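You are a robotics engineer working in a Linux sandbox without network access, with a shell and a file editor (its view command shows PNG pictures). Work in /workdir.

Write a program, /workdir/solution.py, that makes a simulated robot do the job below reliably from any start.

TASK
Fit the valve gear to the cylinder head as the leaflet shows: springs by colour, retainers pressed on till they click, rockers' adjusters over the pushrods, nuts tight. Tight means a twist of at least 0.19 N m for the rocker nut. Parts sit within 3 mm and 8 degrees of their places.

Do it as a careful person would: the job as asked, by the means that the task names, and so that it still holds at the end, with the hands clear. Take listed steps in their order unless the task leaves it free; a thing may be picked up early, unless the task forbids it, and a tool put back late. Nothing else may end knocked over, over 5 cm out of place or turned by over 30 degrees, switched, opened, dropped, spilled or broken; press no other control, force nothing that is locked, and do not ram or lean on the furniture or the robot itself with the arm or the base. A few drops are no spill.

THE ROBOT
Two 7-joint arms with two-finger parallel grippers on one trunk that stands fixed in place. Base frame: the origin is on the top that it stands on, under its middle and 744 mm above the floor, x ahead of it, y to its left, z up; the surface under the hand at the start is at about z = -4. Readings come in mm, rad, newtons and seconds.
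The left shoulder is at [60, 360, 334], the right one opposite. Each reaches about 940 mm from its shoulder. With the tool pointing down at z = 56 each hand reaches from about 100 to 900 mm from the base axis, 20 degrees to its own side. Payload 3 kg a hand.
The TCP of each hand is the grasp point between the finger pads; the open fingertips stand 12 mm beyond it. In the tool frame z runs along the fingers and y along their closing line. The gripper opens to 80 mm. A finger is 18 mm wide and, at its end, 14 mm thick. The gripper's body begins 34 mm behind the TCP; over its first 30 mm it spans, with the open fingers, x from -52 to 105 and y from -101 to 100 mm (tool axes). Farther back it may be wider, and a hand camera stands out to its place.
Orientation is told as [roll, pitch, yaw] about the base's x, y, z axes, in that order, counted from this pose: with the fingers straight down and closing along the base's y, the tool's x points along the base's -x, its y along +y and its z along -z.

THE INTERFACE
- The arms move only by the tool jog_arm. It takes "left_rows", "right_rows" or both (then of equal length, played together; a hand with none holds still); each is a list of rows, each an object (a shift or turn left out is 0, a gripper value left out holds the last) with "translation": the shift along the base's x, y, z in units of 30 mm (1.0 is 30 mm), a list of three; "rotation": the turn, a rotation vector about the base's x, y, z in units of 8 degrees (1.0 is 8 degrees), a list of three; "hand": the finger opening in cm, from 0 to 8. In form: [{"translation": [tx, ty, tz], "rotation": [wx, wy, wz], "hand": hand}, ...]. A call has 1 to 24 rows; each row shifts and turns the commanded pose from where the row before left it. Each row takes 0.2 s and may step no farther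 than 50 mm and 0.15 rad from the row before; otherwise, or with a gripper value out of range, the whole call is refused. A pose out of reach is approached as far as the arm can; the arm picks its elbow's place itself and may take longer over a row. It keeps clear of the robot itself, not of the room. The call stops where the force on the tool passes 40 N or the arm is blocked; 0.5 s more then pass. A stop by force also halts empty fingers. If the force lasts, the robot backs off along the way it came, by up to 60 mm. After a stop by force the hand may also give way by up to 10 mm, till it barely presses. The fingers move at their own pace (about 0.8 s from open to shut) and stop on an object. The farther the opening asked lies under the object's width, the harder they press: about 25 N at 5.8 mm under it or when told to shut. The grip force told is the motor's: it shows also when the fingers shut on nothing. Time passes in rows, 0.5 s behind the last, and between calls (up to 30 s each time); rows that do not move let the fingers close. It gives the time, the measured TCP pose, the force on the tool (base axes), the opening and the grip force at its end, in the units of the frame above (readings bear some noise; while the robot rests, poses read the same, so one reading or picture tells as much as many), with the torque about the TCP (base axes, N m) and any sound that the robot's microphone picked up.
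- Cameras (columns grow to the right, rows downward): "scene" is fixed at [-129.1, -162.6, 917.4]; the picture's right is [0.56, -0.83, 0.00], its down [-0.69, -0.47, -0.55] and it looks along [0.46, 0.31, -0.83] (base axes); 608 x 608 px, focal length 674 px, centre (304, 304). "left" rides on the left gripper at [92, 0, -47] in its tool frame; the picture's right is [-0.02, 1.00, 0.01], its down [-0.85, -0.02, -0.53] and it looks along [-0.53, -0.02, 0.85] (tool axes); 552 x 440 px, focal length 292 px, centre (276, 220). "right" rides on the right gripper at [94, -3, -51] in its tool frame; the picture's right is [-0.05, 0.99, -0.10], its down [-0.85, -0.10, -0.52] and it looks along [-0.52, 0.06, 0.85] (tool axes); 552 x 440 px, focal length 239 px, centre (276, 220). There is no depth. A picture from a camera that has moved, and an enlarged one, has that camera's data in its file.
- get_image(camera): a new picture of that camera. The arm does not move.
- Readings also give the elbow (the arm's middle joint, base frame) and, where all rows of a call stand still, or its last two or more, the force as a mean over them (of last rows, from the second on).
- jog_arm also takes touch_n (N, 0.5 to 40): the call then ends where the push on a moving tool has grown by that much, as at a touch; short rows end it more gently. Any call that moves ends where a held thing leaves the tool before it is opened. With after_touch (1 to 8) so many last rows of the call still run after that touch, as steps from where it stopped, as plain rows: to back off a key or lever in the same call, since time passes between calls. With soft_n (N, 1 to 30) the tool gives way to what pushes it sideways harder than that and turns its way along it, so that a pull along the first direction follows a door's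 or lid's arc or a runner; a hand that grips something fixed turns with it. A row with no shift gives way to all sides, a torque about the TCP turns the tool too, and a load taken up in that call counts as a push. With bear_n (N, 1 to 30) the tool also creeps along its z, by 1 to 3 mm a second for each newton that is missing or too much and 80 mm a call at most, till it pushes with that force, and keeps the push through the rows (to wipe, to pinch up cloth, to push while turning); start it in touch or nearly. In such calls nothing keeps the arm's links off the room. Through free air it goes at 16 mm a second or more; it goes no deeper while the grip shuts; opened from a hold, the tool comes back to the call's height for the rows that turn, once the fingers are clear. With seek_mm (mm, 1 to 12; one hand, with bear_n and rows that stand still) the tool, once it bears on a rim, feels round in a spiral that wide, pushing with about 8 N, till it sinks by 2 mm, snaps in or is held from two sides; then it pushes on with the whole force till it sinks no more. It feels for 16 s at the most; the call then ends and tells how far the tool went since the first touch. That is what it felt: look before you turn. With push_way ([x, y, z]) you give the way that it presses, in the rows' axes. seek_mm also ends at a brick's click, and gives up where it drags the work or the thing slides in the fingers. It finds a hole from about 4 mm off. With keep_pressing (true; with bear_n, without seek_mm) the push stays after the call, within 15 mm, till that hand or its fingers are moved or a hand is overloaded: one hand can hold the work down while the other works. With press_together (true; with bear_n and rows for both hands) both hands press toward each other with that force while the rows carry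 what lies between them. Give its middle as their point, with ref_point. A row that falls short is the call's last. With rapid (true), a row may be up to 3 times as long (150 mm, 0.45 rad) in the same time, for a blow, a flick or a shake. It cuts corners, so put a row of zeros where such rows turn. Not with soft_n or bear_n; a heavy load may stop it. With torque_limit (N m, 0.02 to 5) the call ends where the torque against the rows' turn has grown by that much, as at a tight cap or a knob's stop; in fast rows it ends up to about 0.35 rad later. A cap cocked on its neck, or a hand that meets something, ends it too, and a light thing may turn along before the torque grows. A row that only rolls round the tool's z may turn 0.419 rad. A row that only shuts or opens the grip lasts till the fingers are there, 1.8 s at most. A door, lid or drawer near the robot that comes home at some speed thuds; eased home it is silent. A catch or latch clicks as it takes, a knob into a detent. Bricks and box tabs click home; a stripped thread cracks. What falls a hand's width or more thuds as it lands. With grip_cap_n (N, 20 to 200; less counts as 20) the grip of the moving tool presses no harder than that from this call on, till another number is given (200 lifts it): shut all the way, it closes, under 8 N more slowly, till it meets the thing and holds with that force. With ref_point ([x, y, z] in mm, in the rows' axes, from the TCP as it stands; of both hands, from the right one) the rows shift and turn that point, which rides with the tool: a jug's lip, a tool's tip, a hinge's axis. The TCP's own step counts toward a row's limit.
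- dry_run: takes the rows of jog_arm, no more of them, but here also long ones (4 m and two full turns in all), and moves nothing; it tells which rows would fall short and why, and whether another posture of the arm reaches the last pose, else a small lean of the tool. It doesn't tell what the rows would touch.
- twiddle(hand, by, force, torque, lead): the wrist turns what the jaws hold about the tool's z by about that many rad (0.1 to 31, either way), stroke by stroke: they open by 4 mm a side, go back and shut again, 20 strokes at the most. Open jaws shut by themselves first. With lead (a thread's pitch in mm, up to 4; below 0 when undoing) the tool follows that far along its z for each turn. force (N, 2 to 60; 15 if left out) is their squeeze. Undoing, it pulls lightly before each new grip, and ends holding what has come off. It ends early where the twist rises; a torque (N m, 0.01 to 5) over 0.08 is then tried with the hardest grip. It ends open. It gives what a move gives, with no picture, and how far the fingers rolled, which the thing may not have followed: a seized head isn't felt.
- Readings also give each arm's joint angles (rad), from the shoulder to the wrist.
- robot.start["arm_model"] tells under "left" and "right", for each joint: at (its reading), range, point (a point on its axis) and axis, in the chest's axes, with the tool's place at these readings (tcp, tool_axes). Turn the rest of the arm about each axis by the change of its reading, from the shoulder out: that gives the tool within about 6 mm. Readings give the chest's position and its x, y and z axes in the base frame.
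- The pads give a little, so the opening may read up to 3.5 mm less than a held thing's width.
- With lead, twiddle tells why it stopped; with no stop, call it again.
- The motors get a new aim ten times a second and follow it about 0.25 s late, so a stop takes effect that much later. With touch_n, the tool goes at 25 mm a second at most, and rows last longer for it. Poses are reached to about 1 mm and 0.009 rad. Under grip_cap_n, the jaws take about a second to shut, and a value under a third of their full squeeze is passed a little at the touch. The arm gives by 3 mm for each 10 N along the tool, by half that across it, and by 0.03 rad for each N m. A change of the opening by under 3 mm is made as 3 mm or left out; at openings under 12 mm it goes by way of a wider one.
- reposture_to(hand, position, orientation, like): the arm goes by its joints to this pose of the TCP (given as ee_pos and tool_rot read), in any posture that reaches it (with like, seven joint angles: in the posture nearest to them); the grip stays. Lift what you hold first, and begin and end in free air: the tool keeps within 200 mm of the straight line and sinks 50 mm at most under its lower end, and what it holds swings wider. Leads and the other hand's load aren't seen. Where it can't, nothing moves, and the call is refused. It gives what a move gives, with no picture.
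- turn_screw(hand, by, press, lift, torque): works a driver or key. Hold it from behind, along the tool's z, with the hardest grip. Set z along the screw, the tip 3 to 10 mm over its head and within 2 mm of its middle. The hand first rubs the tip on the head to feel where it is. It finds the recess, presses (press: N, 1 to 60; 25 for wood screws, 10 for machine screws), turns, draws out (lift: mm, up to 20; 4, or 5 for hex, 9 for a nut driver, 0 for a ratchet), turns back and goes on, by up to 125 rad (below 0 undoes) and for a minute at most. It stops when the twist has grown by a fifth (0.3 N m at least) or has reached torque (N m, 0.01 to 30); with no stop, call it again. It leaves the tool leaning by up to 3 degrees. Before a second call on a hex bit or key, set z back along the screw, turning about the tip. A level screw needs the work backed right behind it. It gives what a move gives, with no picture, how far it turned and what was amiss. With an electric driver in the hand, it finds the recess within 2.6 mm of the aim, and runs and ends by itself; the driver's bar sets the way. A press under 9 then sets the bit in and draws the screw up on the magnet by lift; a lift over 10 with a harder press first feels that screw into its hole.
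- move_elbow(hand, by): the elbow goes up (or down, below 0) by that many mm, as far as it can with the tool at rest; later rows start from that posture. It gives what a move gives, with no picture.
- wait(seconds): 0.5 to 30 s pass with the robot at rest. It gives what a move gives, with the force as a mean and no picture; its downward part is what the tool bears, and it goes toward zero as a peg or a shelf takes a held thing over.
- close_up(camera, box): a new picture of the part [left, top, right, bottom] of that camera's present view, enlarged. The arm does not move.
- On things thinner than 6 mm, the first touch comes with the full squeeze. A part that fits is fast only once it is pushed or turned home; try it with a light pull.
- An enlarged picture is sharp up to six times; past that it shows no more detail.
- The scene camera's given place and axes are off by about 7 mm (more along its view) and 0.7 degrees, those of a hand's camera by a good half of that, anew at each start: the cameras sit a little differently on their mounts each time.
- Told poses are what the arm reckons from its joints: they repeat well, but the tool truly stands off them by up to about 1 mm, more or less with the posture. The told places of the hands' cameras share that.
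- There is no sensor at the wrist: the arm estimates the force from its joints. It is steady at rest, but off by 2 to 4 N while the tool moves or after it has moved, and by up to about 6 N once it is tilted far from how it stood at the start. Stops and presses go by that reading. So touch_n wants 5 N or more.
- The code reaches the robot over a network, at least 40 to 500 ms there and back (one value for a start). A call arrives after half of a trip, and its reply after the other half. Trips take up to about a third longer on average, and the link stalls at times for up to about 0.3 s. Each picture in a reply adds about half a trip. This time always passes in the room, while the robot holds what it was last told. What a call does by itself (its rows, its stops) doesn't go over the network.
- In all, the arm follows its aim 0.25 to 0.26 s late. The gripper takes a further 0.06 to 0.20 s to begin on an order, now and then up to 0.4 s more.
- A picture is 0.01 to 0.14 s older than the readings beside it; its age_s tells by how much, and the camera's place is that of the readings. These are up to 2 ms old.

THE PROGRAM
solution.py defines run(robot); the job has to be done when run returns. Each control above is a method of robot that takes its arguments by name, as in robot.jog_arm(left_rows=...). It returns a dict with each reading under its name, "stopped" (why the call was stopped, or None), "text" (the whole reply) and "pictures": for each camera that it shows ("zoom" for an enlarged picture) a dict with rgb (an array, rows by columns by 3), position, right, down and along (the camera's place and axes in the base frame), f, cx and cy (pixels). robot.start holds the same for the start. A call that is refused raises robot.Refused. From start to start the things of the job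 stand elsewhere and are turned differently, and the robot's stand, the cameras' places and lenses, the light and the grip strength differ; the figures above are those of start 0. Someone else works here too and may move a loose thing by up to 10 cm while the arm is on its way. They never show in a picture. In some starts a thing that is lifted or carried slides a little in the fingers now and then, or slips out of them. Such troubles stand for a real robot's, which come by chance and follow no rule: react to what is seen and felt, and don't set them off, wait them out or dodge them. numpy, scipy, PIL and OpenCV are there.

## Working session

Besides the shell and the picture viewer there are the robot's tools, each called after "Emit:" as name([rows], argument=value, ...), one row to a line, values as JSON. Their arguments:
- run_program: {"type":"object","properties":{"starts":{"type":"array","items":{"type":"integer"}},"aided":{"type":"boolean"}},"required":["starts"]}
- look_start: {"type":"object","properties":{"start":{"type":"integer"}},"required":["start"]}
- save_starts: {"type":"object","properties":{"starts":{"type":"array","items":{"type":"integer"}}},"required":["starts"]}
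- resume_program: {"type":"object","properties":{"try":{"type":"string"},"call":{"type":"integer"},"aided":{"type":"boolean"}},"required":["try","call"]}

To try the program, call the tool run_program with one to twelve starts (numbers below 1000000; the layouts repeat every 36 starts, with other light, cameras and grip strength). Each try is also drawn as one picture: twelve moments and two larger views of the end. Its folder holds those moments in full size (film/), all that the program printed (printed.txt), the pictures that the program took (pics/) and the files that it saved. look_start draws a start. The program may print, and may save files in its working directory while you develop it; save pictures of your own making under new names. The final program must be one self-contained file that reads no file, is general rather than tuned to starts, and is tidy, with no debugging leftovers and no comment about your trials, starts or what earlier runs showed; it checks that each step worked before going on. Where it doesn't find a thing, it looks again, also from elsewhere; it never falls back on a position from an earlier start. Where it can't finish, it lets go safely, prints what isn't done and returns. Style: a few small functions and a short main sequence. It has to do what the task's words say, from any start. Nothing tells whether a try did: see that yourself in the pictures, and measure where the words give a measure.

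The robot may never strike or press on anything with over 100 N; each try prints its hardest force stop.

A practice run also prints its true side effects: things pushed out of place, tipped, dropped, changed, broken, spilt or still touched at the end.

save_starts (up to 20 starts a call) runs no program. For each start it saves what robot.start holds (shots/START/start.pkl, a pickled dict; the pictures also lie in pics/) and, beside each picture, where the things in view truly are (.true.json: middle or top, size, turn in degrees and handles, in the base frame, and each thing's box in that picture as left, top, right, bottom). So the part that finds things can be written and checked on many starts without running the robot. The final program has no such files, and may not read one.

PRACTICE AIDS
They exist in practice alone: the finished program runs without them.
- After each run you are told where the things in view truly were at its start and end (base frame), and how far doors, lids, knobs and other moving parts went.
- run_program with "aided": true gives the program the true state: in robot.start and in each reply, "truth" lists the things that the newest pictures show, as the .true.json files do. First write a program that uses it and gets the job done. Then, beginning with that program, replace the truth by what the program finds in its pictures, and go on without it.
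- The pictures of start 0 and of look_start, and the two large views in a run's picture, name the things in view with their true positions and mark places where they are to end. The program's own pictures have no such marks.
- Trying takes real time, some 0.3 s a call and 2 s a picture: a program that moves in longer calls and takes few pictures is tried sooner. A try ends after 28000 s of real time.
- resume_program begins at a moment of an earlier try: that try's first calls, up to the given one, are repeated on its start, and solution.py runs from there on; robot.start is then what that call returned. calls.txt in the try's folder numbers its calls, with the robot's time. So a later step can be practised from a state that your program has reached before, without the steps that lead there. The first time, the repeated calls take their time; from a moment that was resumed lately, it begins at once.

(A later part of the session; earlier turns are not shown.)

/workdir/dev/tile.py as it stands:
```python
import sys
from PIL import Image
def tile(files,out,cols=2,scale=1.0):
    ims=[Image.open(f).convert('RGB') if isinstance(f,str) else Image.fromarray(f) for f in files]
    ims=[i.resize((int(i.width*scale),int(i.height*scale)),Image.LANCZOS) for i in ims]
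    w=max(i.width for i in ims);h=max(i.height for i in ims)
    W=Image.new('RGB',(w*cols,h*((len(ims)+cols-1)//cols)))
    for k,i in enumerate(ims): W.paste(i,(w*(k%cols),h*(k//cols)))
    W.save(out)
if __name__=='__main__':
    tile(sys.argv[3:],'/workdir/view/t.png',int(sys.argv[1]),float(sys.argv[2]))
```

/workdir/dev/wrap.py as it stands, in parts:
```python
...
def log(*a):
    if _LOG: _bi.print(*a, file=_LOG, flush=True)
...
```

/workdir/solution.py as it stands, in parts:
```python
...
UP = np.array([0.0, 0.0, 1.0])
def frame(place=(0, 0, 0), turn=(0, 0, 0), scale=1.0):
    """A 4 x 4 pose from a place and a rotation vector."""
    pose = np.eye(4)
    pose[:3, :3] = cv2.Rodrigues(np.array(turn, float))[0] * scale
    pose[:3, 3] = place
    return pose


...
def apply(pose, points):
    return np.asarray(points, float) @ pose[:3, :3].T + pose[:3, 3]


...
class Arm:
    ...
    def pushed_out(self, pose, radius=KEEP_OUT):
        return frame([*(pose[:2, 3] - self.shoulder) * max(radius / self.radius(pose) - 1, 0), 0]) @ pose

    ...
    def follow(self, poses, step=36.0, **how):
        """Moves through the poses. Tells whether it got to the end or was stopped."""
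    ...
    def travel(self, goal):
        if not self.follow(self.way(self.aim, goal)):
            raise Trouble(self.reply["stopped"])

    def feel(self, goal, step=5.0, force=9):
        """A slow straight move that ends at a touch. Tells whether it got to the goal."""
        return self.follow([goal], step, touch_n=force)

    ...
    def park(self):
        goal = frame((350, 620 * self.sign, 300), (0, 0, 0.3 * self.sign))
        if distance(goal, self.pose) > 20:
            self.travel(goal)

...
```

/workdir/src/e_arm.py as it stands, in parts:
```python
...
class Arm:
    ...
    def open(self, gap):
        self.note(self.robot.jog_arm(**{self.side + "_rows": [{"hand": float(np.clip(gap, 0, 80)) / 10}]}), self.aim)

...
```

```bash
cd /workdir && cat dev/wrap.py dev/data.py dev/p4.py dev/e9.py dev/p0.py; ls runs | tr '\n' ' '; df -h /workdir | tail -1
```

```text
# ======== dev recorder (not part of the final program)
import pickle as _pk, time as _tm, traceback as _tb, builtins as _bi
_real_run = run
_LOG = None
def log(*a):
    if _LOG: _bi.print(*a, file=_LOG, flush=True)
class _Rec:
    def __init__(s, robot):
        s._r = robot; s.start = robot.start; s.Refused = robot.Refused; s.n = 0
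        s.f = open('replies.pkl', 'wb'); s.save('start', {}, robot.start)
    def save(s, name, k, o):
        d = dict(o); d['pictures'] = {c: {a: b for a, b in p.items() if a != 'rgb'} for c, p in (o.get('pictures') or {}).items()}
        _pk.dump((s.n, name, k, d), s.f); s.f.flush()
    def __getattr__(s, name):
        def call(**k):
            try:
                o = getattr(s._r, name)(**k)
            except s._r.Refused as e:
                s.n += 1; s.save(name, k, {'refused': str(e)}); log(f'  #{s.n} {name} REFUSED {e}'); raise
            s.n += 1; s.save(name, k, o)
            h = k.get('hand') or k.get('camera') or ('left' if 'left_rows' in k else 'right')
            extra = [l[:150] for l in o['text'].split('\n') if not l.startswith(('left_', 'right_', 'chest', 'time_s', 'left joints', 'right joints'))]
            kk = {a: b for a, b in k.items() if not a.endswith('_rows') and a not in ('hand', 'camera')}
            if h + '_ee_pos' in o and name != 'get_image':
                log(f"  #{s.n} {name[:3]} {h[0]} t={o['time_s']} {kk or ''} {o[h+'_ee_pos']} {o[h+'_tool_rot']} F{o[h+'_wrist_force']} Tz{o[h+'_torque'][2]} g{o[h+'_finger_gap']}/{o[h+'_grasp_force']}", *extra)
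            else:
                log(f'  #{s.n} {name} {h[0]}', *(extra if name == 'dry_run' else []))
            return o
        return call
def run(robot):
    global _LOG
    _LOG = open('log.txt', 'w'); np.set_printoptions(precision=2, suppress=True, linewidth=200)
    globals()['print'] = lambda *a: (log('PRINT', *a), _bi.print(*a))
    try:
        _real_run(_Rec(robot))
    except Exception:
        log(_tb.format_exc()); raise
    log('cpu', _tm.process_time())
import sys,glob,pickle,time
sys.path.insert(0,'/workdir/dev')
from tile import tile
import numpy as np
np.set_printoptions(precision=2,suppress=True,linewidth=200)
def load_src(g,upto='z'):
    for f in sorted(glob.glob('/workdir/src/*.py')):
        if f.split('/')[-1][0]<=upto: exec(compile(open(f).read(),f,'exec'),g)
def folder(k): return [d for n in ('009','010','011','012') for d in glob.glob(f'/workdir/runs/{n}_start{k}')][0]
def raw(k,n): return pickle.load(open(f'{folder(k)}/{n}.pkl','rb'))
def truth(k):
    out=[]
    for f in sorted(glob.glob(folder(k)+'/*.pkl')):
        for t in pickle.load(open(f,'rb'))['truth']:
            if not any(t['name']==u['name'] and np.linalg.norm(np.subtract(t['centre'],u['centre']))<8 for u in out): out.append(t)
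    return out

def draw(v,items,k=2,screens=True,crop=None,text=()):
    import cv2
    im=cv2.resize(np.clip(v.rgb,0,255).astype(np.uint8),None,fx=k,fy=k,interpolation=cv2.INTER_CUBIC)
    keep=v.screens
    if not screens: v.screens=[]
    allp=[]
    for i,(sh,T) in enumerate(items):
        P=v.outline(sh,T)[0]; px=v.pixels(P@T[:3,:3].T+T[:3,3]); allp+=list(px)
        for p in px: cv2.circle(im,tuple(((p+.5)*k-.5).round().astype(int)),0 if k<2 else 1,(255,0,255),-1)
        if text and len(px): cv2.putText(im,text[i],tuple((px.min(0)*k).astype(int)),0,.45,(255,255,255),1)
    v.screens=keep
    if crop and allp:
        a=np.maximum(np.min(allp,0)-crop,0)*k; b=(np.max(allp,0)+crop)*k
        im=im[int(a[1]):int(b[1]),int(a[0]):int(b[0])]
    return np.ascontiguousarray(im)
def records(folder):
    import cv2
    out=[]; f=open(f'/workdir/runs/{folder}/replies.pkl','rb')
    while True:
        try: out.append(pickle.load(f))
        except Exception: break
    files=sorted(glob.glob(f'/workdir/runs/{folder}/pics/*.png'),key=lambda n:int(n.split('/')[-1].split('_')[0]))
    files=[n for n in files if int(n.split('/')[-1].split('_')[0])>0]
    for r,n in zip([r for r in out if r[1] in('get_image','close_up')],files): r[3]['file']=n
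    return out
def with_rgb(o):
    import cv2
    o=dict(o)
    if 'file' in o: o['pictures']={c:dict(p,rgb=cv2.imread(o['file'])[...,::-1].copy()) for c,p in o['pictures'].items()}
    return o
from data import *
load_src(globals(),'f')
log=print
cal=pickle.load(open('/workdir/dev/cal.pkl','rb'))
NAMES={'red valve spring':'red spring','blue valve spring':'blue spring','spring retainer':'retainer','rocker nut':'nut','pushrod':'pushrod','rocker arm':'rocker'}
class Dummy: pass
def bench_for(folder):
    k=int(folder.split('start')[1])%36; R=records(folder); r=Dummy(); r.start=R[0][3]; b=Bench(r)
    Hf,s,_,_=cal[k]['left']; b.scale=s; b.head=frame(Hf[:3,3],yaw_of(Hf)*UP)
    b.shapes={kind: Shape([s*solid for solid in solids],1.5,floor=-19) for kind,solids in SOLIDS.items()}; b.record([])
    A={a.side:a for a in b.arms}; V=[]
    for a in b.arms: a.mount=cal[k][a.side][2]; a.gain=np.float32(140/cal[k][a.side][3])
    for n,name,kw,o in R:
        if name=='jog_arm': last=o
        if name=='get_image' and len(V)<24:
            h=kw['camera']; V.append(b.corrected(A[h],View(with_rgb(o)['pictures'][h],hand_pose(last,h),last[h+'_finger_gap'])))
    return b,V,k
if __name__=='__main__':
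    for f in sys.argv[1:]:
        b,V,k=bench_for(f); t0=time.time(); b.take_stock(V[:16]); print('t',time.time()-t0)
        for t in truth(k):
            if t['name'] in NAMES:
                m=[p for p in b.loose if p.kind==NAMES[t['name']] and norm(p.place-t['centre'])<6]
                if not m or abs(np.degrees(m[0].lean)-t['tilt'])>10: print('BAD',k,t)
def run(robot):
    arms=[Arm(robot,s) for s in ('left','right')]
    H=np.array([t for t in robot.start['truth'] if t['name']=='cylinder head'][0]['centre'])
    for a in arms:
        p=a.pose; a.follow([shifted(z=max(330-p[2,3],0))@p,shifted(min(450-p[0,3],0),0,max(330-p[2,3],0))@p])
    def survey(a):
        a.open(0)
        for i,y in enumerate((530,380,230,80)):
            for x in (335,455)[::(-1)**i]:
                a.travel(frame((x,a.sign*y,260),(0,.55,0))); a.look()
    def cal(a):
        a.open(80)
        d=H[:2]-a.shoulder; c=np.r_[a.shoulder+d/norm(d)*np.clip(norm(d),330,700),190]
        for w in (2.25,.75,-.75,-2.25):
            g=frame(c,(0,0,a.easy_yaw(c)+a.sign*w)); log(a.can_follow([g])); a.travel(g); a.look()
    L,R=arms
    R.park(); survey(L); L.park(); survey(R); cal(R); R.park(); cal(L)
    log(L.can_follow([frame((200,360,100))]))
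from data import *
load_src(globals(),'d')
cal=pickle.load(open('/workdir/dev/cal.pkl','rb'))
HEAD=Shape(head_solids(),4)
NAMES={'red valve spring':'red spring','blue valve spring':'blue spring','spring retainer':'retainer','rocker nut':'nut','pushrod':'pushrod','rocker arm':'rocker'}
def view(k,n):
    p=raw(k,n); h='left' if 'left' in n else 'right'
    v=View(p,hand_pose(p['read'],h),p['read'][h+'_finger_gap']); v.side=h; v.name=n
    Hf,s,C,W=cal[k][h]; v.pose=v.pose@C; v.screens.append((HEAD,Hf)); v.rgb=v.rgb*(140/W).astype(np.float32)
    return v
def setup(k):
    Hf,s,_,_=cal[k]['left']
    return [view(k,f'S{h}{i}') for h in ('left','right') for i in range(4)],{kind:Shape([s*c for c in S],1.5) for kind,S in SOLIDS.items()},Hf[2,3]-46*s,s
004_start0 005_start0 006_start0 007_start0 008_start0 009_start1 009_start10 009_start11 009_start13 009_start2 009_start3 010_start0 010_start12 010_start14 010_start15 010_start16 010_start17 010_start4 010_start5 010_start6 010_start7 010_start8 010_start9 011_start18 011_start19 011_start20 011_start21 011_start22 011_start23 011_start24 011_start25 011_start26 011_start27 011_start28 011_start29 012_start30 012_start31 012_start32 012_start33 012_start34 012_start35 013_start0 014_start0 015_start2 015_start5 015_start7 /dev/vda        252G  2.9G   79G   4% /
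```

View /workdir/start0/pics/000_scene.png

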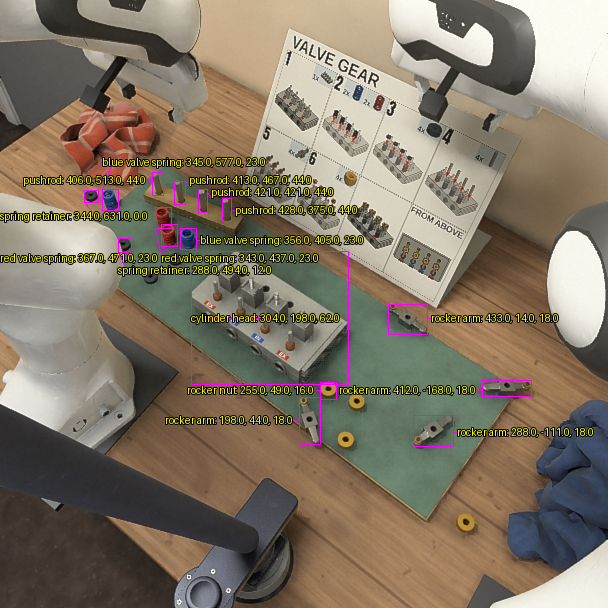

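```bash
cd /workdir && cat dev/e7.py dev/e8.py dev/base.py; cat runs/014_start0/printed.txt | cut -c1-260 | head -70; ls runs/014_start0 runs/013_start0
```

```text
import sys
S=.932
def hp(h,u,v,z):
    o,yaw={'left':([302.07,198.38,50.2],-1.6274),'right':([302.98,198.35,50.8],-1.634)}[h]
    return np.array(o)+Rz(yaw)@np.array([u,v,z])*S
def pick(b,h,x,y,ztip,yaw,w):
    b.move(h,[x,y,170],Rz(yaw),hand=w+12); b.move(h,[x,y,ztip+42],Rz(yaw),step=20); b.move(h,[x,y,ztip+12],Rz(yaw),step=5,touch_n=8)
    b.jog(h,[{'hand':0}]); b.brief(h,'grip')
    b.move(h,[x,y,200],Rz(yaw))
def tr(b,h):
    o=b.r.get_image(camera=h); print([(t['name'],t['centre'],t['tilt'],t['foot_top_z']) for t in o['truth'] if t['centre'][2]>55])
def run(robot):
    sys.stdout=open('log.txt','w',buffering=1)
    b=B(robot); Y=Rz(-.06); up=np.array([0,0,1.])
    b.move('right',[400,-250,300])
    h='left'
    pick(b,h,345,577,7.5+22*S,0,23)
    p=hp(h,26,-32,22)+12*up
    b.move(h,[p[0],p[1],200],Y); b.move(h,p+50*up,Y); b.pic(h,'a0')
    b.move(h,p-3*up,Y,touch_n=6,step=5); b.brief(h,f'spring {p}')
    b.jog(h,[{'hand':3.2}]); b.move(h,p+60*up,Y); b.pic(h,'a1');tr(b,h);b.move(h,[p[0],p[1],200],Y)
    pick(b,h,288,494,9.5,0,24)
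    p=hp(h,26,-32,36)+12*up
    b.move(h,[p[0],p[1],200],Y); b.move(h,p+20*up,Y); b.pic(h,'a2')
    b.move(h,p-3*up,Y,touch_n=6,step=2); b.brief(h,f'ret {p}');tr(b,h)
    for n in (10,15,20,25,30):
        b.jog(h,[{}]*4,bear_n=n); b.brief(h,f'bear{n}');tr(b,h)
    b.jog(h,[{'hand':3.2}]); b.brief(h,'open'); b.move(h,p+60*up,Y); b.pic(h,'a3');tr(b,h);b.move(h,[p[0],p[1],200],Y)
    pick(b,h,427.8,375.4,74.5-15,0,11)
    p=hp(h,26,32,45.5)-3*up
    b.move(h,[p[0],p[1],220],Y); b.move(h,p+28*up,Y); b.pic(h,'a4')
    b.move(h,p-6*up,Y,touch_n=6,step=3); b.brief(h,f'rod {p}')
    b.jog(h,[{'hand':2.2}]); b.move(h,p+60*up,Y); b.pic(h,'a5');b.move(h,[p[0],p[1],200],Y)
    b.move(h,[420,400,280]); b.move(h,[380,600,280])
    h='right'
    pick(b,h,288.2,-110.5,7.8+5.5,1.218+np.pi/2,19)
    p=hp(h,26,0,40)+17.5*up
    b.move(h,[p[0],p[1],200],Y); b.move(h,p+36*up,Y); b.pic(h,'a6')
    b.move(h,p-3*up,Y,touch_n=6,step=3); b.brief(h,f'rocker {p}')
    b.jog(h,[{'hand':2.8}]); b.move(h,p+60*up,Y); b.pic(h,'a7');tr(b,h);b.move(h,[p[0],p[1],200],Y)
    pick(b,h,262.1,3.4,7.8+8*S,0,24)
    p=hp(h,26,0,66)+12*up
    b.move(h,[p[0],p[1],200],Y); b.move(h,p+20*up,Y); b.pic(h,'a8')
    b.move(h,p-3*up,Y,touch_n=6,step=3); b.brief(h,f'nut {p}')
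    for k in range(3):
        b.last=robot.twiddle(hand=h,by=31,lead=1.25,torque=.25); b.brief(h,'tw'); tr(b,h)
    b.move(h,p+60*up,Y); b.pic(h,'a9')
import sys
def tr(b,h):
    o=b.r.close_up(camera=h,box=[230,300,330,380]); print('   ',[(t['name'],t['centre'],t['yaw'],t['tilt'],t['foot_top_z']) for t in o['truth'] if t['centre'][2]>95])
def br(b,h,tag):
    o=b.last; print(tag,'t',o['time_s'],o[h+'_ee_pos'],o[h+'_tool_rot'][2],'F',o[h+'_wrist_force'],'T',o[h+'_torque'],'gap',o[h+'_finger_gap'],o[h+'_grasp_force'],o[h+" joints allow a turn about the tool's z of"] if h+" joints allow a turn about the tool's z of" in o else '',[l for l in o['text'].split('\n') if not l.startswith(('left_','right_','chest','time_s','left joints','right joints'))])
def run(robot):
    sys.stdout=open('log.txt','w',buffering=1)
    b=B(robot); h='right'; br(b,h,'0'); tr(b,h)
    def roll(a,n,dz=0,**k):
        b.jog(h,[{'rotation':[0,0,-np.degrees(a)/8/n],'translation':[0,0,dz/30/n]}]*n,**k); br(b,h,f'roll {a}')
    b.jog(h,[{}]*3,bear_n=5); br(b,h,'bear')
    roll(1.5,5); tr(b,h)
    for k in range(10):
        b.jog(h,[{'hand':3.1}]); roll(-4.0,10); b.jog(h,[{'translation':[0,0,-.8/30]}]); b.jog(h,[{'hand':0}]); br(b,h,'shut')
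        for j in range(2):
            roll(2.0,10,torque_limit=.15); tr(b,h)
            if b.last['stopped']: break
        if b.last['stopped']: break
    for k in range(12):
        roll(.1,2); b.last=robot.wait(seconds=.5); br(b,h,'w'); tr(b,h)
    b.jog(h,[{'hand':3.1}]); br(b,h,'open')
    b.last=robot.twiddle(hand=h,by=3,lead=1.25,torque=.25); br(b,h,'tw'); tr(b,h); print(b.last['text'])
    b.last=robot.twiddle(hand=h,by=3,lead=1.25,torque=.25,force=40); br(b,h,'tw'); tr(b,h)
import numpy as np, cv2, pickle, json
from scipy.spatial.transform import Rotation as Rot
R0=np.diag([-1.,1.,-1.])
def Rz(a): return Rot.from_euler('z',a).as_matrix()
def Ry(a): return Rot.from_euler('y',a).as_matrix()
def Rx(a): return Rot.from_euler('x',a).as_matrix()
class B:
    def __init__(s,robot):
        s.r=robot; s.last=robot.start; s.n=0
    def pose(s,h):
        return np.array(s.last[h+'_ee_pos'],float), Rot.from_euler('xyz',s.last[h+'_tool_rot']).as_matrix()
    def jog(s,h,rows,**k):
        s.last=s.r.jog_arm(**{h+'_rows':rows},**k); return s.last
    def move(s,h,p,R=None,hand=None,step=40,rs=0.14,**k):
        p0,Ra=s.pose(h)
        if R is None: R=Ra
        d=np.array(p,float)-p0; w=Rot.from_matrix(R@Ra.T).as_rotvec()
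        n=int(max(1,np.ceil(np.linalg.norm(d)/step),np.ceil(np.linalg.norm(w)/rs)))
        row={'translation':list(d/n/30),'rotation':list(np.degrees(w)/n/8)}
        if hand is not None: row['hand']=hand/10
        while n>0:
            o=s.jog(h,[row]*min(n,24),**k); n-=24
            if o['stopped']: print('STOP',o['stopped']); break
        return o
    def pic(s,cam,name,box=None):
        o=s.r.get_image(camera=cam) if box is None else s.r.close_up(camera=cam,box=[int(v) for v in box])
        p=o['pictures'][cam if box is None else 'zoom']
        d=dict(p); d['truth']=o.get('truth'); d['read']={k:v for k,v in s.last.items() if k not in('pictures','truth')}
        pickle.dump(d,open(name+'.pkl','wb'))
        cv2.imwrite(name+'.png',p['rgb'][...,::-1])
        return p
    def brief(s,h,tag=''):
        o=s.last
        print(tag,'t',o['time_s'],'pos',o[h+'_ee_pos'],'rot',o[h+'_tool_rot'],'F',o[h+'_wrist_force'],'T',o[h+'_torque'],'gap',o[h+'_finger_gap'],o[h+'_grasp_force'],'stop',o['stopped'],[l for l in o['text'].split('\n') if not l.startswith(('left_','right_','chest','time_s','left joints','right joints'))])
def proj(p,X):
    d=np.asarray(X,float)-p['position']; z=d@np.array(p['along'])
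    return np.stack([p['cx']+p['f']*(d@np.array(p['right']))/z,p['cy']+p['f']*(d@np.array(p['down']))/z],-1)
runs/013_start0:
a0.pkl
a0.png
a1.pkl
a1.png
a2.pkl
a2.png
a3.pkl
a3.png
a4.pkl
a4.png
a5.pkl
a5.png
a6.pkl
a6.png
a7.pkl
a7.png
a8.pkl
a8.png
a9.pkl
a9.png
calls.txt
film
film.png
log.txt
pics
printed.txt
solution.py

runs/014_start0:
calls.txt
film
film.png
log.txt
pics
printed.txt
solution.py
```

```bash
cd /workdir && cut -c1-330 runs/013_start0/log.txt; echo; cut -c1-260 runs/014_start0/log.txt | grep -v '^    \[\]' | head -70
```

```text
grip t 9.8 pos [345.1, 576.8, 39.7] rot [0.0, 0.002, -0.004] F [2.1, 1.0, -0.2] T [-0.09, 0.14, 0.04] gap 21.3 25.0 stop None []
spring [270.92287705 175.87405564  82.704     ] t 18.9 pos [313.0, 404.1, 200.5] rot [0.0, -0.003, -0.021] F [0.9, -1.2, 2.1] T [0.32, -0.01, 0.01] gap 21.3 25.3 stop None ["left hand out of reach, approached as far as the arm can: row 1 (row 1: the arm would meet the robot's body; short by 5.0 mm and 0.0 rad)"]
[('cylinder head', [304.0, 198.0, 62.0], 0, [7.0, 116.0])]
grip t 29.4 pos [313.0, 404.1, 200.4] rot [0.0, -0.003, -0.021] F [1.0, -1.1, 2.2] T [0.29, 0.01, 0.01] gap 0.0 18.6 stop None []
ret [270.92287705 175.87405564  95.752     ] t 63.6 pos [312.5, 404.9, 200.5] rot [0.0, -0.003, -0.021] F [1.5, -1.2, 2.1] T [0.28, 0.1, 0.01] gap 0.0 18.8 stop None []
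[('cylinder head', [304.0, 198.0, 62.0], 0, [7.0, 116.0])]
bear10 t 65.1 pos [312.5, 404.9, 200.5] rot [0.0, -0.003, -0.021] F [1.6, -1.1, 1.9] T [0.28, 0.07, 0.04] gap 0.0 18.8 stop None ["left hand out of reach, approached as far as the arm can: row 1 (row 1: the arm would meet the robot's body; short by 0.0 mm and 0.0 rad)"]
[('cylinder head', [304.0, 198.0, 62.0], 0, [7.0, 116.0])]
bear15 t 66.6 pos [312.4, 405.1, 199.2] rot [0.0, -0.002, -0.021] F [1.6, -2.1, 1.4] T [0.36, 0.07, 0.06] gap 0.0 18.7 stop None ["left hand out of reach, approached as far as the arm can: row 1 (row 1: the arm would meet the robot's body; short by 0.0 mm and 0.0 rad)"]
[('cylinder head', [304.0, 198.0, 62.0], 0, [7.0, 116.0])]
bear20 t 68.1 pos [312.5, 405.0, 199.3] rot [0.0, -0.003, -0.021] F [1.7, -2.3, 1.2] T [0.37, 0.08, 0.07] gap 0.0 19.4 stop None ["left hand out of reach, approached as far as the arm can: row 1 (row 1: the arm would meet the robot's body; short by 0.0 mm and 0.0 rad)"]
[('cylinder head', [304.0, 198.0, 62.0], 0, [7.0, 116.0])]
bear25 t 69.6 pos [312.5, 405.0, 199.3] rot [0.0, -0.003, -0.021] F [1.6, -2.1, 1.3] T [0.34, 0.06, 0.08] gap 0.0 19.2 stop None ["left hand out of reach, approached as far as the arm can: row 1 (row 1: the arm would meet the robot's body; short by 0.0 mm and 0.0 rad)"]
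[('cylinder head', [304.0, 198.0, 62.0], 0, [7.0, 116.0])]
bear30 t 71.1 pos [312.5, 405.0, 199.3] rot [0.0, -0.003, -0.021] F [1.6, -1.9, 1.5] T [0.35, 0.04, 0.06] gap 0.0 19.3 stop None ["left hand out of reach, approached as far as the arm can: row 1 (row 1: the arm would meet the robot's body; short by 0.0 mm and 0.0 rad)"]
[('cylinder head', [304.0, 198.0, 62.0], 0, [7.0, 116.0])]
open t 73.0 pos [312.5, 405.0, 199.2] rot [0.0, -0.003, -0.021] F [1.6, -2.0, 1.2] T [0.35, 0.06, 0.06] gap 31.9 0.1 stop None []
[('cylinder head', [304.0, 198.0, 62.0], 0, [7.0, 116.0])]
grip t 83.1 pos [427.9, 375.5, 71.6] rot [-0.004, -0.003, -0.001] F [0.7, -0.6, -0.9] T [0.12, -0.07, 0.09] gap 10.3 25.3 stop None []
STOP stopped in row 12 (left hand): the force on the tool changed by as much as was asked; the commanded pose now lies on the row's line, as far along as the tool got
rod [330.47534718 172.49956238  89.606     ] t 92.2 pos [330.5, 171.9, 87.9] rot [0.001, -0.002, -0.056] F [1.0, 3.8, 5.3] T [0.06, 0.2, 0.05] gap 10.3 24.4 stop stopped in row 12 (left hand): the force on the tool changed by as much as was asked; the commanded pose now lies on the row's line, as far along as the tool got ["stop
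grip t 111.7 pos [288.0, -110.5, 25.6] rot [0.002, -0.007, 2.791] F [0.3, 0.6, -0.5] T [-0.07, 0.12, 0.13] gap 18.2 24.7 stop None []
STOP stopped in row 14 (right hand): the force on the tool changed by as much as was asked; the commanded pose now lies on the row's line, as far along as the tool got
rocker [301.44946807 174.16638373 105.58      ] t 124.2 pos [301.6, 173.9, 105.9] rot [0.0, 0.002, -0.059] F [0.4, -0.6, -0.2] T [0.01, 0.04, 0.11] gap 18.2 25.3 stop stopped in row 14 (right hand): the force on the tool changed by as much as was asked; the commanded pose now lies on the row's line, as far along as the tool got 
[('cylinder head', [304.0, 198.0, 62.0], 0, [7.0, 116.0]), ('pushrod', [330.0, 173.0, 61.0], 0, [30.0, 91.0]), ('rocker arm', [301.0, 174.0, 98.0], 0, [88.0, 109.0])]
grip t 135.7 pos [261.6, 3.1, 26.8] rot [0.0, 0.001, -0.009] F [-0.5, 1.2, 1.0] T [-0.11, 0.03, 0.09] gap 22.0 25.2 stop None []
STOP stopped in row 5 (right hand): the force on the tool changed by as much as was asked; the commanded pose now lies on the row's line, as far along as the tool got
nut [301.44946807 174.16638373 124.312     ] t 143.2 pos [301.0, 174.4, 136.4] rot [0.003, 0.003, -0.063] F [-1.1, 0.2, -0.3] T [-0.36, 0.14, -0.12] gap 22.0 25.2 stop stopped in row 5 (right hand): the force on the tool changed by as much as was asked; the commanded pose now lies on the row's line, as far along as the tool got 
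tw t 203.3 pos [301.8, 173.5, 133.1] rot [0.0, 0.011, -1.121] F [0.0, 0.7, -0.1] T [-0.02, 0.03, 0.07] gap 35.0 0.0 stop None ['fingers rolled: 16.755', 'strokes: 6']
[('cylinder head', [304.0, 198.0, 62.0], 0, [7.0, 116.0]), ('pushrod', [330.0, 173.0, 61.0], 0, [30.0, 91.0]), ('rocker arm', [301.0, 174.0, 98.0], 0, [88.0, 109.0])]
tw t 264.2 pos [301.3, 174.0, 130.4] rot [-0.002, 0.014, -1.131] F [-0.3, 0.8, -0.5] T [-0.18, 0.03, 0.07] gap 35.0 0.1 stop None ['fingers rolled: 15.708', 'strokes: 6']
[('cylinder head', [304.0, 198.0, 62.0], 0, [7.0, 116.0]), ('pushrod', [330.0, 173.0, 61.0], 0, [30.0, 91.0]), ('rocker arm', [301.0, 174.0, 98.0], 0, [88.0, 109.0])]
tw t 336.1 pos [301.8, 173.6, 127.9] rot [-0.005, 0.019, -1.129] F [0.1, 1.3, 0.4] T [-0.18, 0.0, 0.06] gap 35.0 0.2 stop None ['fingers rolled: 12.566', 'strokes: 7']
[('cylinder head', [304.0, 198.0, 62.0], 0, [7.0, 116.0]), ('pushrod', [330.0, 173.0, 61.0], 0, [30.0, 91.0]), ('rocker arm', [301.0, 174.0, 98.0], 0, [88.0, 109.0])]

0 t 143.2 [301.1, 174.5, 136.5] -0.063 F [-1.1, 0.2, -0.3] T [-0.36, 0.14, -0.12] gap 22.0 25.0 [1.396, -5.411] ["stopped in row 5 (right hand): the force on the tool changed by as much as was asked; the commanded pose now lies on the row's line, as far along 
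    [('rocker arm', [301.0, 174.0, 98.0], -93.0, 0, [88.0, 109.0])]
bear t 145.1 [300.9, 174.3, 133.3] -0.063 F [0.2, 0.9, -0.5] T [-0.31, 0.17, -0.04] gap 22.0 25.4 [1.396, -5.411] []
roll 1.5 t 147.2 [300.9, 174.0, 133.0] -1.545 F [-0.3, -2.2, -0.8] T [-0.22, 0.18, 0.19] gap 22.0 25.3 [0.0, -6.283] []
    [('rocker arm', [301.0, 174.0, 98.0], -93.0, 0, [88.0, 109.0])]
roll -4.0 t 152.1 [301.6, 174.2, 133.0] 2.461 F [1.2, -0.1, -0.4] T [0.13, 0.08, -0.11] gap 31.2 0.1 [3.84, -2.269] []
shut t 154.5 [301.2, 173.9, 131.7] 2.452 F [-0.2, -2.2, 0.4] T [0.08, 0.17, -0.07] gap 22.4 25.1 [3.84, -2.269] []
roll 2.0 t 155.9 [301.1, 173.9, 131.6] 2.145 F [0.4, 0.0, 1.0] T [0.04, 0.05, 0.12] gap 22.4 24.8 [3.665, -3.316] ['stopped in row 3 (right hand): the torque grew by the amount asked; the commanded pose is now the measured one']
    [('rocker arm', [301.0, 174.0, 98.0], -93.0, 0, [88.0, 109.0])]
roll 0.1 t 157.6 [301.1, 173.9, 131.6] 2.051 F [-0.4, -0.1, -0.5] T [-0.03, -0.04, 0.04] gap 22.4 25.1 [3.491, -3.316] []
w t 159.0 [301.1, 173.9, 131.6] 2.051 F [-0.3, -0.1, -0.5] T [-0.03, -0.06, 0.03] gap 22.4 24.6  []
    [('rocker arm', [301.0, 174.0, 98.0], -93.0, 0, [88.0, 109.0])]
roll 0.1 t 160.7 [301.1, 173.9, 131.6] 1.948 F [1.1, -0.2, 0.1] T [0.03, 0.02, 0.1] gap 22.4 25.1 [3.491, -2.793] []
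w t 162.0 [301.1, 173.9, 131.6] 1.948 F [0.6, -0.1, -0.2] T [0.04, 0.02, 0.09] gap 22.4 24.6  []
    [('rocker arm', [301.0, 174.0, 98.0], -93.0, 0, [88.0, 109.0])]
roll 0.1 t 163.7 [301.1, 173.9, 131.6] 1.85 F [0.8, -0.2, -0.3] T [0.06, 0.06, -0.03] gap 22.4 25.3 [3.316, -3.491] []
w t 165.0 [301.1, 173.9, 131.6] 1.85 F [0.4, -0.4, -0.3] T [0.05, 0.04, -0.04] gap 22.4 25.2  []
    [('rocker arm', [301.0, 174.0, 98.0], -93.0, 0, [88.0, 109.0])]
roll 0.1 t 166.7 [301.0, 173.9, 131.5] 1.745 F [-0.8, 1.0, -0.4] T [0.04, 0.03, -0.04] gap 22.4 25.1 [3.142, -2.967] []
w t 168.0 [301.0, 173.9, 131.5] 1.745 F [-0.7, 0.7, -0.4] T [0.04, 0.01, -0.05] gap 22.4 24.6  []
    [('rocker arm', [301.0, 174.0, 98.0], -93.0, 0, [88.0, 109.0])]
roll 0.1 t 169.7 [301.0, 173.9, 131.5] 1.648 F [-0.5, 1.0, 0.2] T [-0.06, -0.07, -0.08] gap 22.4 25.4 [3.142, -3.84] []
w t 171.0 [301.0, 173.9, 131.5] 1.648 F [-0.9, 1.0, 0.2] T [-0.06, -0.05, -0.08] gap 22.4 25.1  []
    [('rocker arm', [301.0, 174.0, 98.0], -93.0, 0, [88.0, 109.0])]
roll 0.1 t 172.7 [301.0, 173.9, 131.5] 1.544 F [-0.3, -0.2, 0.5] T [-0.01, -0.06, -0.08] gap 22.4 24.5 [2.967, -3.84] []
w t 174.0 [301.0, 173.9, 131.5] 1.546 F [-0.3, -0.2, 0.4] T [-0.01, -0.07, -0.09] gap 22.4 25.2  []
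    [('rocker arm', [301.0, 174.0, 98.0], -93.0, 0, [88.0, 109.0])]
roll 0.1 t 175.8 [301.0, 173.9, 131.5] 1.449 F [0.2, 0.0, -0.6] T [-0.08, 0.06, -0.07] gap 22.4 25.4 [2.967, -4.014] []
w t 177.1 [301.0, 173.9, 131.5] 1.45 F [0.5, 0.2, -0.8] T [-0.09, 0.06, -0.08] gap 22.4 25.0  []
    [('rocker arm', [301.0, 174.0, 98.0], -93.0, 0, [88.0, 109.0])]
roll 0.1 t 178.8 [301.0, 173.9, 131.5] 1.344 F [-0.1, 0.8, -0.6] T [-0.26, 0.03, -0.1] gap 22.4 24.9 [2.793, -4.014] []
w t 180.1 [301.0, 173.9, 131.5] 1.346 F [-0.2, 0.9, -0.5] T [-0.25, 0.03, -0.11] gap 22.4 24.9  []
    [('rocker arm', [301.0, 174.0, 98.0], -93.0, 0, [88.0, 109.0])]
roll 0.1 t 181.8 [301.0, 174.0, 131.5] 1.248 F [0.8, 1.0, 0.2] T [-0.25, 0.04, -0.05] gap 22.4 25.6 [2.793, -4.189] []
w t 183.1 [301.0, 174.0, 131.5] 1.248 F [0.5, 1.1, 0.2] T [-0.23, 0.04, -0.04] gap 22.4 25.1  []
    [('rocker arm', [301.0, 174.0, 98.0], -93.0, 0, [88.0, 109.0])]
roll 0.1 t 184.9 [301.0, 174.0, 131.5] 1.149 F [0.6, 1.3, -0.3] T [-0.22, 0.11, -0.02] gap 22.4 25.2 [2.618, -4.189] []
w t 186.2 [301.0, 174.0, 131.5] 1.149 F [0.8, 1.2, -0.5] T [-0.21, 0.09, -0.03] gap 22.4 25.6  []
    [('rocker arm', [301.0, 174.0, 98.0], -93.0, 0, [88.0, 109.0])]
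roll 0.1 t 187.9 [301.0, 174.0, 131.5] 1.045 F [1.3, 1.3, 0.1] T [-0.12, 0.13, 0.03] gap 22.4 25.2 [2.443, -3.665] []
w t 189.2 [301.0, 174.0, 131.5] 1.045 F [0.7, 1.3, -0.2] T [-0.11, 0.12, 0.02] gap 22.4 25.4  []
    [('rocker arm', [301.0, 174.0, 98.0], -93.0, 0, [88.0, 109.0])]
roll 0.1 t 190.8 [301.0, 174.0, 131.5] 0.946 F [0.0, -0.1, 0.0] T [-0.04, 0.01, 0.1] gap 22.4 25.1 [2.443, -4.538] []
w t 192.2 [301.0, 174.0, 131.5] 0.946 F [-0.1, 0.4, -0.1] T [-0.05, -0.02, 0.09] gap 22.4 24.5  []
    [('rocker arm', [301.0, 174.0, 98.0], -93.0, 0, [88.0, 109.0])]
open t 194.3 [300.9, 174.0, 131.5] 0.946 F [-0.2, 0.3, -0.2] T [-0.03, 0.0, 0.1] gap 31.5 0.1 [2.443, -4.538] []
tw t 210.6 [300.8, 174.1, 131.1] 0.033 F [0.7, 1.2, -0.6] T [-0.02, 0.1, 0.09] gap 35.7 0.0  ['fingers rolled: 3.002', 'strokes: 3']
    [('rocker arm', [301.0, 174.0, 98.0], -93.0, 0, [88.0, 109.0])]
time_s: 210.6
left_ee_pos: [380.2, 599.1, 279.9]
left_tool_rot: [0.002, 0.009, -0.065]
left_wrist_force: [2.8, 0.8, -2.4]
left_mean force: [2.76, 0.67, -2.33]
left_torque: [-0.01, 0.3, 0.14]
left_finger_gap: 22.4
left_grasp_force: 0.1
left_joint angles: [0.775, -1.272, -1.18, 2.51, -1.084, 1.557, 0.131]
left_elbow: [-95.8, 619.0, 457.1]
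right_ee_pos: [300.8, 174.1, 131.1]
right_tool_rot: [0.003, 0.005, 0.033]
right_wrist_force: [0.7, 1.2, -0.6]
right_mean force: [0.75, 1.24, -0.64]
right_torque: [-0.02, 0.1, 0.09]
right_finger_gap: 35.7
right_grasp_force: 0.0
right_joint angles: [1.85, 0.529, -0.719, 2.065, 0.529, 0.735, 0.761]
right_elbow: [54.3, -140.0, 575.9]
chest position: [-0.1, -0.0, 334.1]
chest axes: [[1.0, 0.0, 0.0], [0.0, 1.0, 0.0], [0.0, 0.0, 1.0]]
fingers rolled: 3.002
```

```bash
cd /workdir && python3 -c "
import json
for t in json.load(open('shots/0/pics/000_scene.true.json')) if isinstance(json.load(open('shots/0/pics/000_scene.true.json')),list) else json.load(open('shots/0/pics/000_scene.true.json')).items(): print(t)
" 2>&1 | cut -c1-300 | head -30; ls shots | head -50 | tr '\n' ' '
```

```text
('time_s', 0.0)
('things', [{'name': 'cylinder head', 'centre': [304.0, 198.0, 62.0], 'size': [229.0, 118.0, 108.0], 'yaw': -93.0, 'tilt': 0, 'foot_top_z': [7.0, 116.0], 'box': [191, 251, 348, 384]}, {'name': 'red valve spring', 'centre': [343.0, 437.0, 23.0], 'size': [22.0, 22.0, 32.0], 'yaw': 136.0, 'tilt': 0, 'f
0 1 10 11 12 13 14 15 16 17 18 19 2 20 21 22 23 24 25 26 27 28 29 3 30 31 32 33 34 35 36 37 38 39 4 5 6 7 72 73 8 9 
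```

```bash
cd /workdir && cat > dev/e10.py <<'EOF'
S=.932
def hp(h,u,v,z):
    o,yaw={'left':([302.07,198.38,50.2],-1.6274),'right':([302.98,198.35,50.8],-1.634)}[h]
    return apply(frame(o,(0,0,yaw),S),[u,v,z])
def pick(a,x,y,ztip,yaw,w):
    a.travel(a.pushed_out(frame((x,y,190),(0,0,yaw)))); a.open(w+12); a.follow([frame((x,y,ztip+72),(0,0,yaw)),frame((x,y,ztip+42),(0,0,yaw))],20); a.feel(frame((x,y,ztip+12),(0,0,yaw)))
    a.open(0); a.follow([frame((x,y,ztip+72),(0,0,yaw)),a.pushed_out(frame((x,y,200),(0,0,yaw)))])
def tr(a,z=55):
    o=a.robot.get_image(camera=a.side); log('     TRUTH',[(t['name'],t['centre'],t['yaw'],t['tilt'],t['foot_top_z']) for t in o['truth'] if t['centre'][2]>z and 'head' not in t['name']])
def bear(a,n,rows=4,**k):
    a.reply=a.robot.jog_arm(**{a.side+'_rows':[{}]*rows},bear_n=n,**k); a.aim=a.pose
def run(robot):
    L,R=[Arm(robot,s) for s in ('left','right')]
    R.follow([frame((450,0,340))]); R.park(); Y=(0,0,-.06)
    def put(a,p,up,gap,step=3):
        a.travel(frame((p[0],p[1],200),Y)); a.follow([frame(p+up*UP,Y)],20); tr(a); log('seat',p); a.feel(frame(p-3*UP,Y),step,6)
    def leave(a,p,gap):
        a.open(gap); a.follow([frame(p+60*UP,Y)]); tr(a); a.follow([frame((p[0],p[1],200),Y)])
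    pick(L,345,577,7.5+22*S,0,23)
    p=hp('left',78,-32,22)+12*UP; put(L,p,50,32); leave(L,p,32)
    pick(L,288,494,9.5,0,24)
    p=hp('left',78,-32,36)+12*UP; put(L,p,20,32,2); tr(L)
    for n in (8,12,16,20,25,30):
        bear(L,n); tr(L)
    leave(L,p,32)
    pick(L,427.8,375.4,74.5-15,0,11)
    p=hp('left',78,32,45.5)-3*UP; put(L,p,28,22); leave(L,p,22)
    L.park()
    pick(R,288.2,-110.5,7.8+5.5,1.218+np.pi/2,19)
    p=hp('right',78,0,40)+17.5*UP; put(R,p,36,28); leave(R,p,28)
    pick(R,254.7,48.7,7.8+8*S,0,24)
    p=hp('right',78,0,66)+12*UP; put(R,p,20,28); tr(R)
EOF
cat src/[a-e]*.py dev/e10.py dev/wrap.py > solution.py
```

```text
(no output)
```

Emit:
run_program(starts=[0], aided=true)

```text
start 0: the program crashed; ended at 68 s after 41 calls; force stops 1, the hardest at 40 N; side effects: none; picture: runs/016_start0/film.png
truly, at the start (base frame, mm): cylinder head middle [304.0, 198.0, 62.0], turned -93.0 degrees; red valve spring middle [343.0, 437.0, 23.0], turned 136.0 degrees; pushrod middle [428.0, 375.0, 44.0], turned -155.0 degrees; rocker arm middle [433.0, 14.0, 18.0], turned -5.0 degrees; blue valve spring middle [345.0, 577.0, 23.0], turned 102.0 degrees; pushrod middle [421.0, 421.0, 44.0], turned -40.0 degrees; rocker arm middle [288.0, -111.0, 18.0], turned 70.0 degrees; blue valve spring middle [356.0, 405.0, 23.0], turned 26.0 degrees; pushrod middle [413.0, 467.0, 44.0], turned 107.0 degrees; rocker arm middle [198.0, 44.0, 18.0], turned -38.0 degrees; red valve spring middle [367.0, 471.0, 23.0], turned -150.0 degrees; pushrod middle [406.0, 513.0, 44.0], turned 33.0 degrees; rocker arm middle [412.0, -168.0, 18.0], turned -144.0 degrees; spring retainer middle [344.0, 631.0, 0.0], turned -122.0 degrees; rocker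 nut middle [255.0, 49.0, 16.0], turned -142.0 degrees; spring retainer middle [288.0, 494.0, 12.0], turned -97.0 degrees
truly, at the end (base frame, mm): cylinder head middle [304.0, 198.0, 62.0], turned -93.0 degrees; red valve spring middle [343.0, 437.0, 23.0], turned 136.0 degrees; pushrod middle [428.0, 375.0, 44.0], turned -155.0 degrees; rocker arm middle [433.0, 14.0, 18.0], turned -5.0 degrees; blue valve spring middle [349.0, 602.0, 7.0], turned -179.0 degrees; pushrod middle [421.0, 421.0, 44.0], turned -40.0 degrees; rocker arm middle [288.0, -111.0, 18.0], turned 70.0 degrees; blue valve spring middle [356.0, 404.0, 23.0], turned 26.0 degrees; pushrod middle [413.0, 467.0, 44.0], turned 107.0 degrees; rocker arm middle [199.0, 44.0, 18.0], turned -38.0 degrees; red valve spring middle [367.0, 471.0, 23.0], turned -150.0 degrees; pushrod middle [406.0, 513.0, 44.0], turned 33.0 degrees; rocker arm middle [412.0, -168.0, 18.0], turned -144.0 degrees; spring retainer middle [345.0, 633.0, 0.0], turned -121.0 degrees; rocker nut middle [255.0, 49.0, 16.0], turned -142.0 degrees; spring retainer middle [359.0, 519.0, 12.0], turned -97.0 degrees
Traceback (most recent call last):
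  File "solution.py", line 640, in run
    _real_run(_Rec(robot))
    ~~~~~~~~~^^^^^^^^^^^^^
  File "solution.py", line 596, in run
    leave(L,p,32)
    ~~~~~^^^^^^^^
  File "solution.py", line 589, in leave
    a.open(gap); a.follow([frame(p+60*UP,Y)]); tr(a); a.follow([frame((p[0],p[1],200),Y)])
                 ~~~~~~~~^^^^^^^^^^^^^^^^^^^^
  File "solution.py", line 549, in follow
    raise Trouble(f"the {self.side} arm fell short")
<run_path>.Trouble: the left arm fell short
```

```bash
cd /workdir && cut -c1-300 runs/016_start0/log.txt
```

```text
  #1 jog r t=1.6  [449.8, -0.3, 340.5] [0.002, -0.002, -0.002] F[0.5, 1.3, -1.5] Tz-0.01 g80.2/0.0
  #2 jog r t=6.1  [348.7, -619.4, 299.9] [0.003, 0.005, -0.3] F[0.5, 2.0, -0.2] Tz-0.05 g80.2/0.0
  #3 jog l t=7.9  [344.5, 577.4, 189.2] [-0.002, 0.0, -0.002] F[1.0, -0.8, -0.9] Tz0.1 g80.2/0.2
  #4 jog l t=9.3  [344.6, 577.1, 189.4] [0.0, 0.0, -0.002] F[0.6, -0.5, -1.3] Tz0.05 g35.0/0.1
  #5 jog l t=11.3  [345.3, 577.1, 70.4] [0.0, -0.002, 0.0] F[0.8, -0.2, 1.8] Tz0.1 g35.0/0.0
  #6 jog l t=13.5 {'touch_n': 9} [345.4, 576.7, 40.2] [0.0, -0.002, 0.0] F[1.8, 0.1, -0.7] Tz0.03 g35.0/0.0
  #7 jog l t=14.9  [345.3, 576.6, 40.3] [0.0, -0.002, 0.0] F[1.8, 0.1, -0.9] Tz0.03 g21.3/24.6
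  #8 jog l t=16.4  [344.4, 577.1, 157.1] [0.003, -0.003, 0.0] F[2.2, 1.0, 0.2] Tz-0.01 g0.0/19.5 stopped in row 4 (left hand): the held thing left the tool; the commanded pose is now the measured one
  #9 jog l t=20.0  [267.7, 127.6, 200.4] [0.004, 0.0, -0.065] F[3.2, -0.3, 0.6] Tz0.01 g0.0/19.5
  #10 jog l t=21.6  [267.9, 127.1, 132.6] [-0.002, 0.0, -0.058] F[-1.1, 0.5, 0.0] Tz0.1 g0.0/19.7
  #11 get_image l
     TRUTH []
seat [268.18 127.49  82.7 ]
  #12 jog l t=25.1 {'touch_n': 6} [267.5, 127.4, 105.6] [-0.003, 0.0, -0.056] F[-0.2, 1.9, 0.2] Tz-0.09 g0.0/19.3 stops so far: 1, the hardest at 40 N stopped in row 11 (left hand): the force on the tool passed its limit at 40 N (the readings are from after the stop); the commanded pose is now the m
  #13 jog l t=26.4  [267.6, 127.4, 105.5] [-0.003, 0.0, -0.058] F[-0.1, 1.2, -0.2] Tz-0.05 g31.9/0.0 stops so far: 1, the hardest at 40 N
  #14 jog l t=27.7  [267.8, 127.3, 143.4] [-0.003, -0.002, -0.058] F[-0.8, -0.4, -0.8] Tz-0.04 g31.9/0.1 stops so far: 1, the hardest at 40 N
  #15 get_image l
     TRUTH []
  #16 jog l t=29.4  [268.2, 127.3, 199.6] [0.002, 0.0, -0.056] F[0.4, -0.9, -0.9] Tz0.12 g31.9/0.0 stops so far: 1, the hardest at 40 N
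  #17 jog l t=32.6  [331.8, 519.3, 189.9] [-0.002, 0.002, -0.002] F[0.9, 0.3, -0.7] Tz0.09 g31.9/0.0 stops so far: 1, the hardest at 40 N
  #18 jog l t=33.6  [331.7, 519.3, 189.8] [0.003, 0.0, -0.002] F[0.4, 0.3, -0.7] Tz0.17 g36.1/0.0 stops so far: 1, the hardest at 40 N
  #19 jog l t=37.9  [288.4, 494.2, 51.4] [0.005, 0.0, -0.002] F[0.9, 1.1, 1.1] Tz0.08 g36.1/0.0 stops so far: 1, the hardest at 40 N
  #20 jog l t=40.0 {'touch_n': 9} [288.3, 493.7, 21.3] [0.003, 0.0, 0.0] F[0.3, -1.3, -1.2] Tz0.17 g36.1/0.1 stops so far: 1, the hardest at 40 N
  #21 jog l t=41.4  [288.4, 493.7, 21.4] [0.003, 0.0, 0.0] F[0.3, -1.2, -1.1] Tz0.17 g0.0/19.5 stops so far: 1, the hardest at 40 N
  #22 jog l t=43.4  [331.6, 519.9, 200.6] [0.002, 0.0, -0.002] F[1.2, -0.3, 0.1] Tz-0.03 g0.0/19.8 stops so far: 1, the hardest at 40 N
  #23 jog l t=46.6  [267.9, 127.3, 200.8] [-0.002, 0.0, -0.056] F[2.7, 0.4, 1.4] Tz0.03 g0.0/19.5 stops so far: 1, the hardest at 40 N
  #24 jog l t=48.5  [268.2, 127.5, 115.6] [-0.003, 0.003, -0.059] F[-0.6, -0.3, 1.4] Tz0.06 g0.0/19.4 stops so far: 1, the hardest at 40 N
  #25 get_image l
     TRUTH []
seat [268.18 127.49  95.75]
  #26 jog l t=51.5 {'touch_n': 6} [268.3, 127.3, 105.3] [-0.004, 0.004, -0.058] F[-1.4, 0.6, 3.3] Tz0.07 g0.0/19.9 stops so far: 1, the hardest at 40 N stopped in row 8 (left hand): the force on the tool changed by as much as was asked; the commanded pose now lies on the row's line, as far along as 
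  #27 get_image l
     TRUTH []
  #28 jog l t=53.6 {'bear_n': 8} [268.3, 127.3, 105.1] [-0.004, 0.002, -0.058] F[-3.2, 1.0, 10.6] Tz0.05 g0.0/19.8 stops so far: 1, the hardest at 40 N
  #29 get_image l
     TRUTH []
  #30 jog l t=55.7 {'bear_n': 12} [268.2, 127.2, 105.1] [-0.004, 0.002, -0.058] F[-2.7, 0.9, 10.6] Tz0.04 g0.0/19.6 stops so far: 1, the hardest at 40 N
  #31 get_image l
     TRUTH []
  #32 jog l t=57.8 {'bear_n': 16} [268.2, 127.2, 105.1] [-0.004, 0.002, -0.058] F[-3.7, 1.3, 13.7] Tz0.03 g0.0/19.7 stops so far: 1, the hardest at 40 N
  #33 get_image l
     TRUTH []
  #34 jog l t=59.9 {'bear_n': 20} [268.2, 127.1, 105.0] [-0.004, 0.002, -0.058] F[-5.1, 1.7, 19.7] Tz0.03 g0.0/19.4 stops so far: 1, the hardest at 40 N
  #35 get_image l
     TRUTH []
  #36 jog l t=62.0 {'bear_n': 25} [268.2, 127.1, 105.0] [-0.004, 0.002, -0.058] F[-5.7, 1.9, 23.2] Tz0.04 g0.0/19.5 stops so far: 1, the hardest at 40 N
  #37 get_image l
     TRUTH []
  #38 jog l t=64.2 {'bear_n': 30} [268.2, 127.1, 104.9] [-0.004, 0.002, -0.058] F[-7.2, 2.4, 29.2] Tz0.04 g0.0/19.8 stops so far: 1, the hardest at 40 N
  #39 get_image l
     TRUTH []
  #40 jog l t=67.0  [268.1, 127.0, 105.2] [-0.004, 0.004, -0.058] F[-0.2, -0.6, 0.9] Tz0.0 g31.9/0.2 stops so far: 1, the hardest at 40 N
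  #41 jog l t=68.2  [268.5, 128.2, 146.4] [0.002, -0.005, -0.058] F[1.4, -0.3, -1.2] Tz0.01 g31.9/0.0 stops so far: 1, the hardest at 40 N
Traceback (most recent call last):
  File "solution.py", line 640, in run
    _real_run(_Rec(robot))
    ~~~~~~~~~^^^^^^^^^^^^^
  File "solution.py", line 596, in run
    leave(L,p,32)
    ~~~~~^^^^^^^^
  File "solution.py", line 589, in leave
    a.open(gap); a.follow([frame(p+60*UP,Y)]); tr(a); a.follow([frame((p[0],p[1],200),Y)])
                 ~~~~~~~~^^^^^^^^^^^^^^^^^^^^
  File "solution.py", line 549, in follow
    raise Trouble(f"the {self.side} arm fell short")
<run_path>.Trouble: the left arm fell short
```

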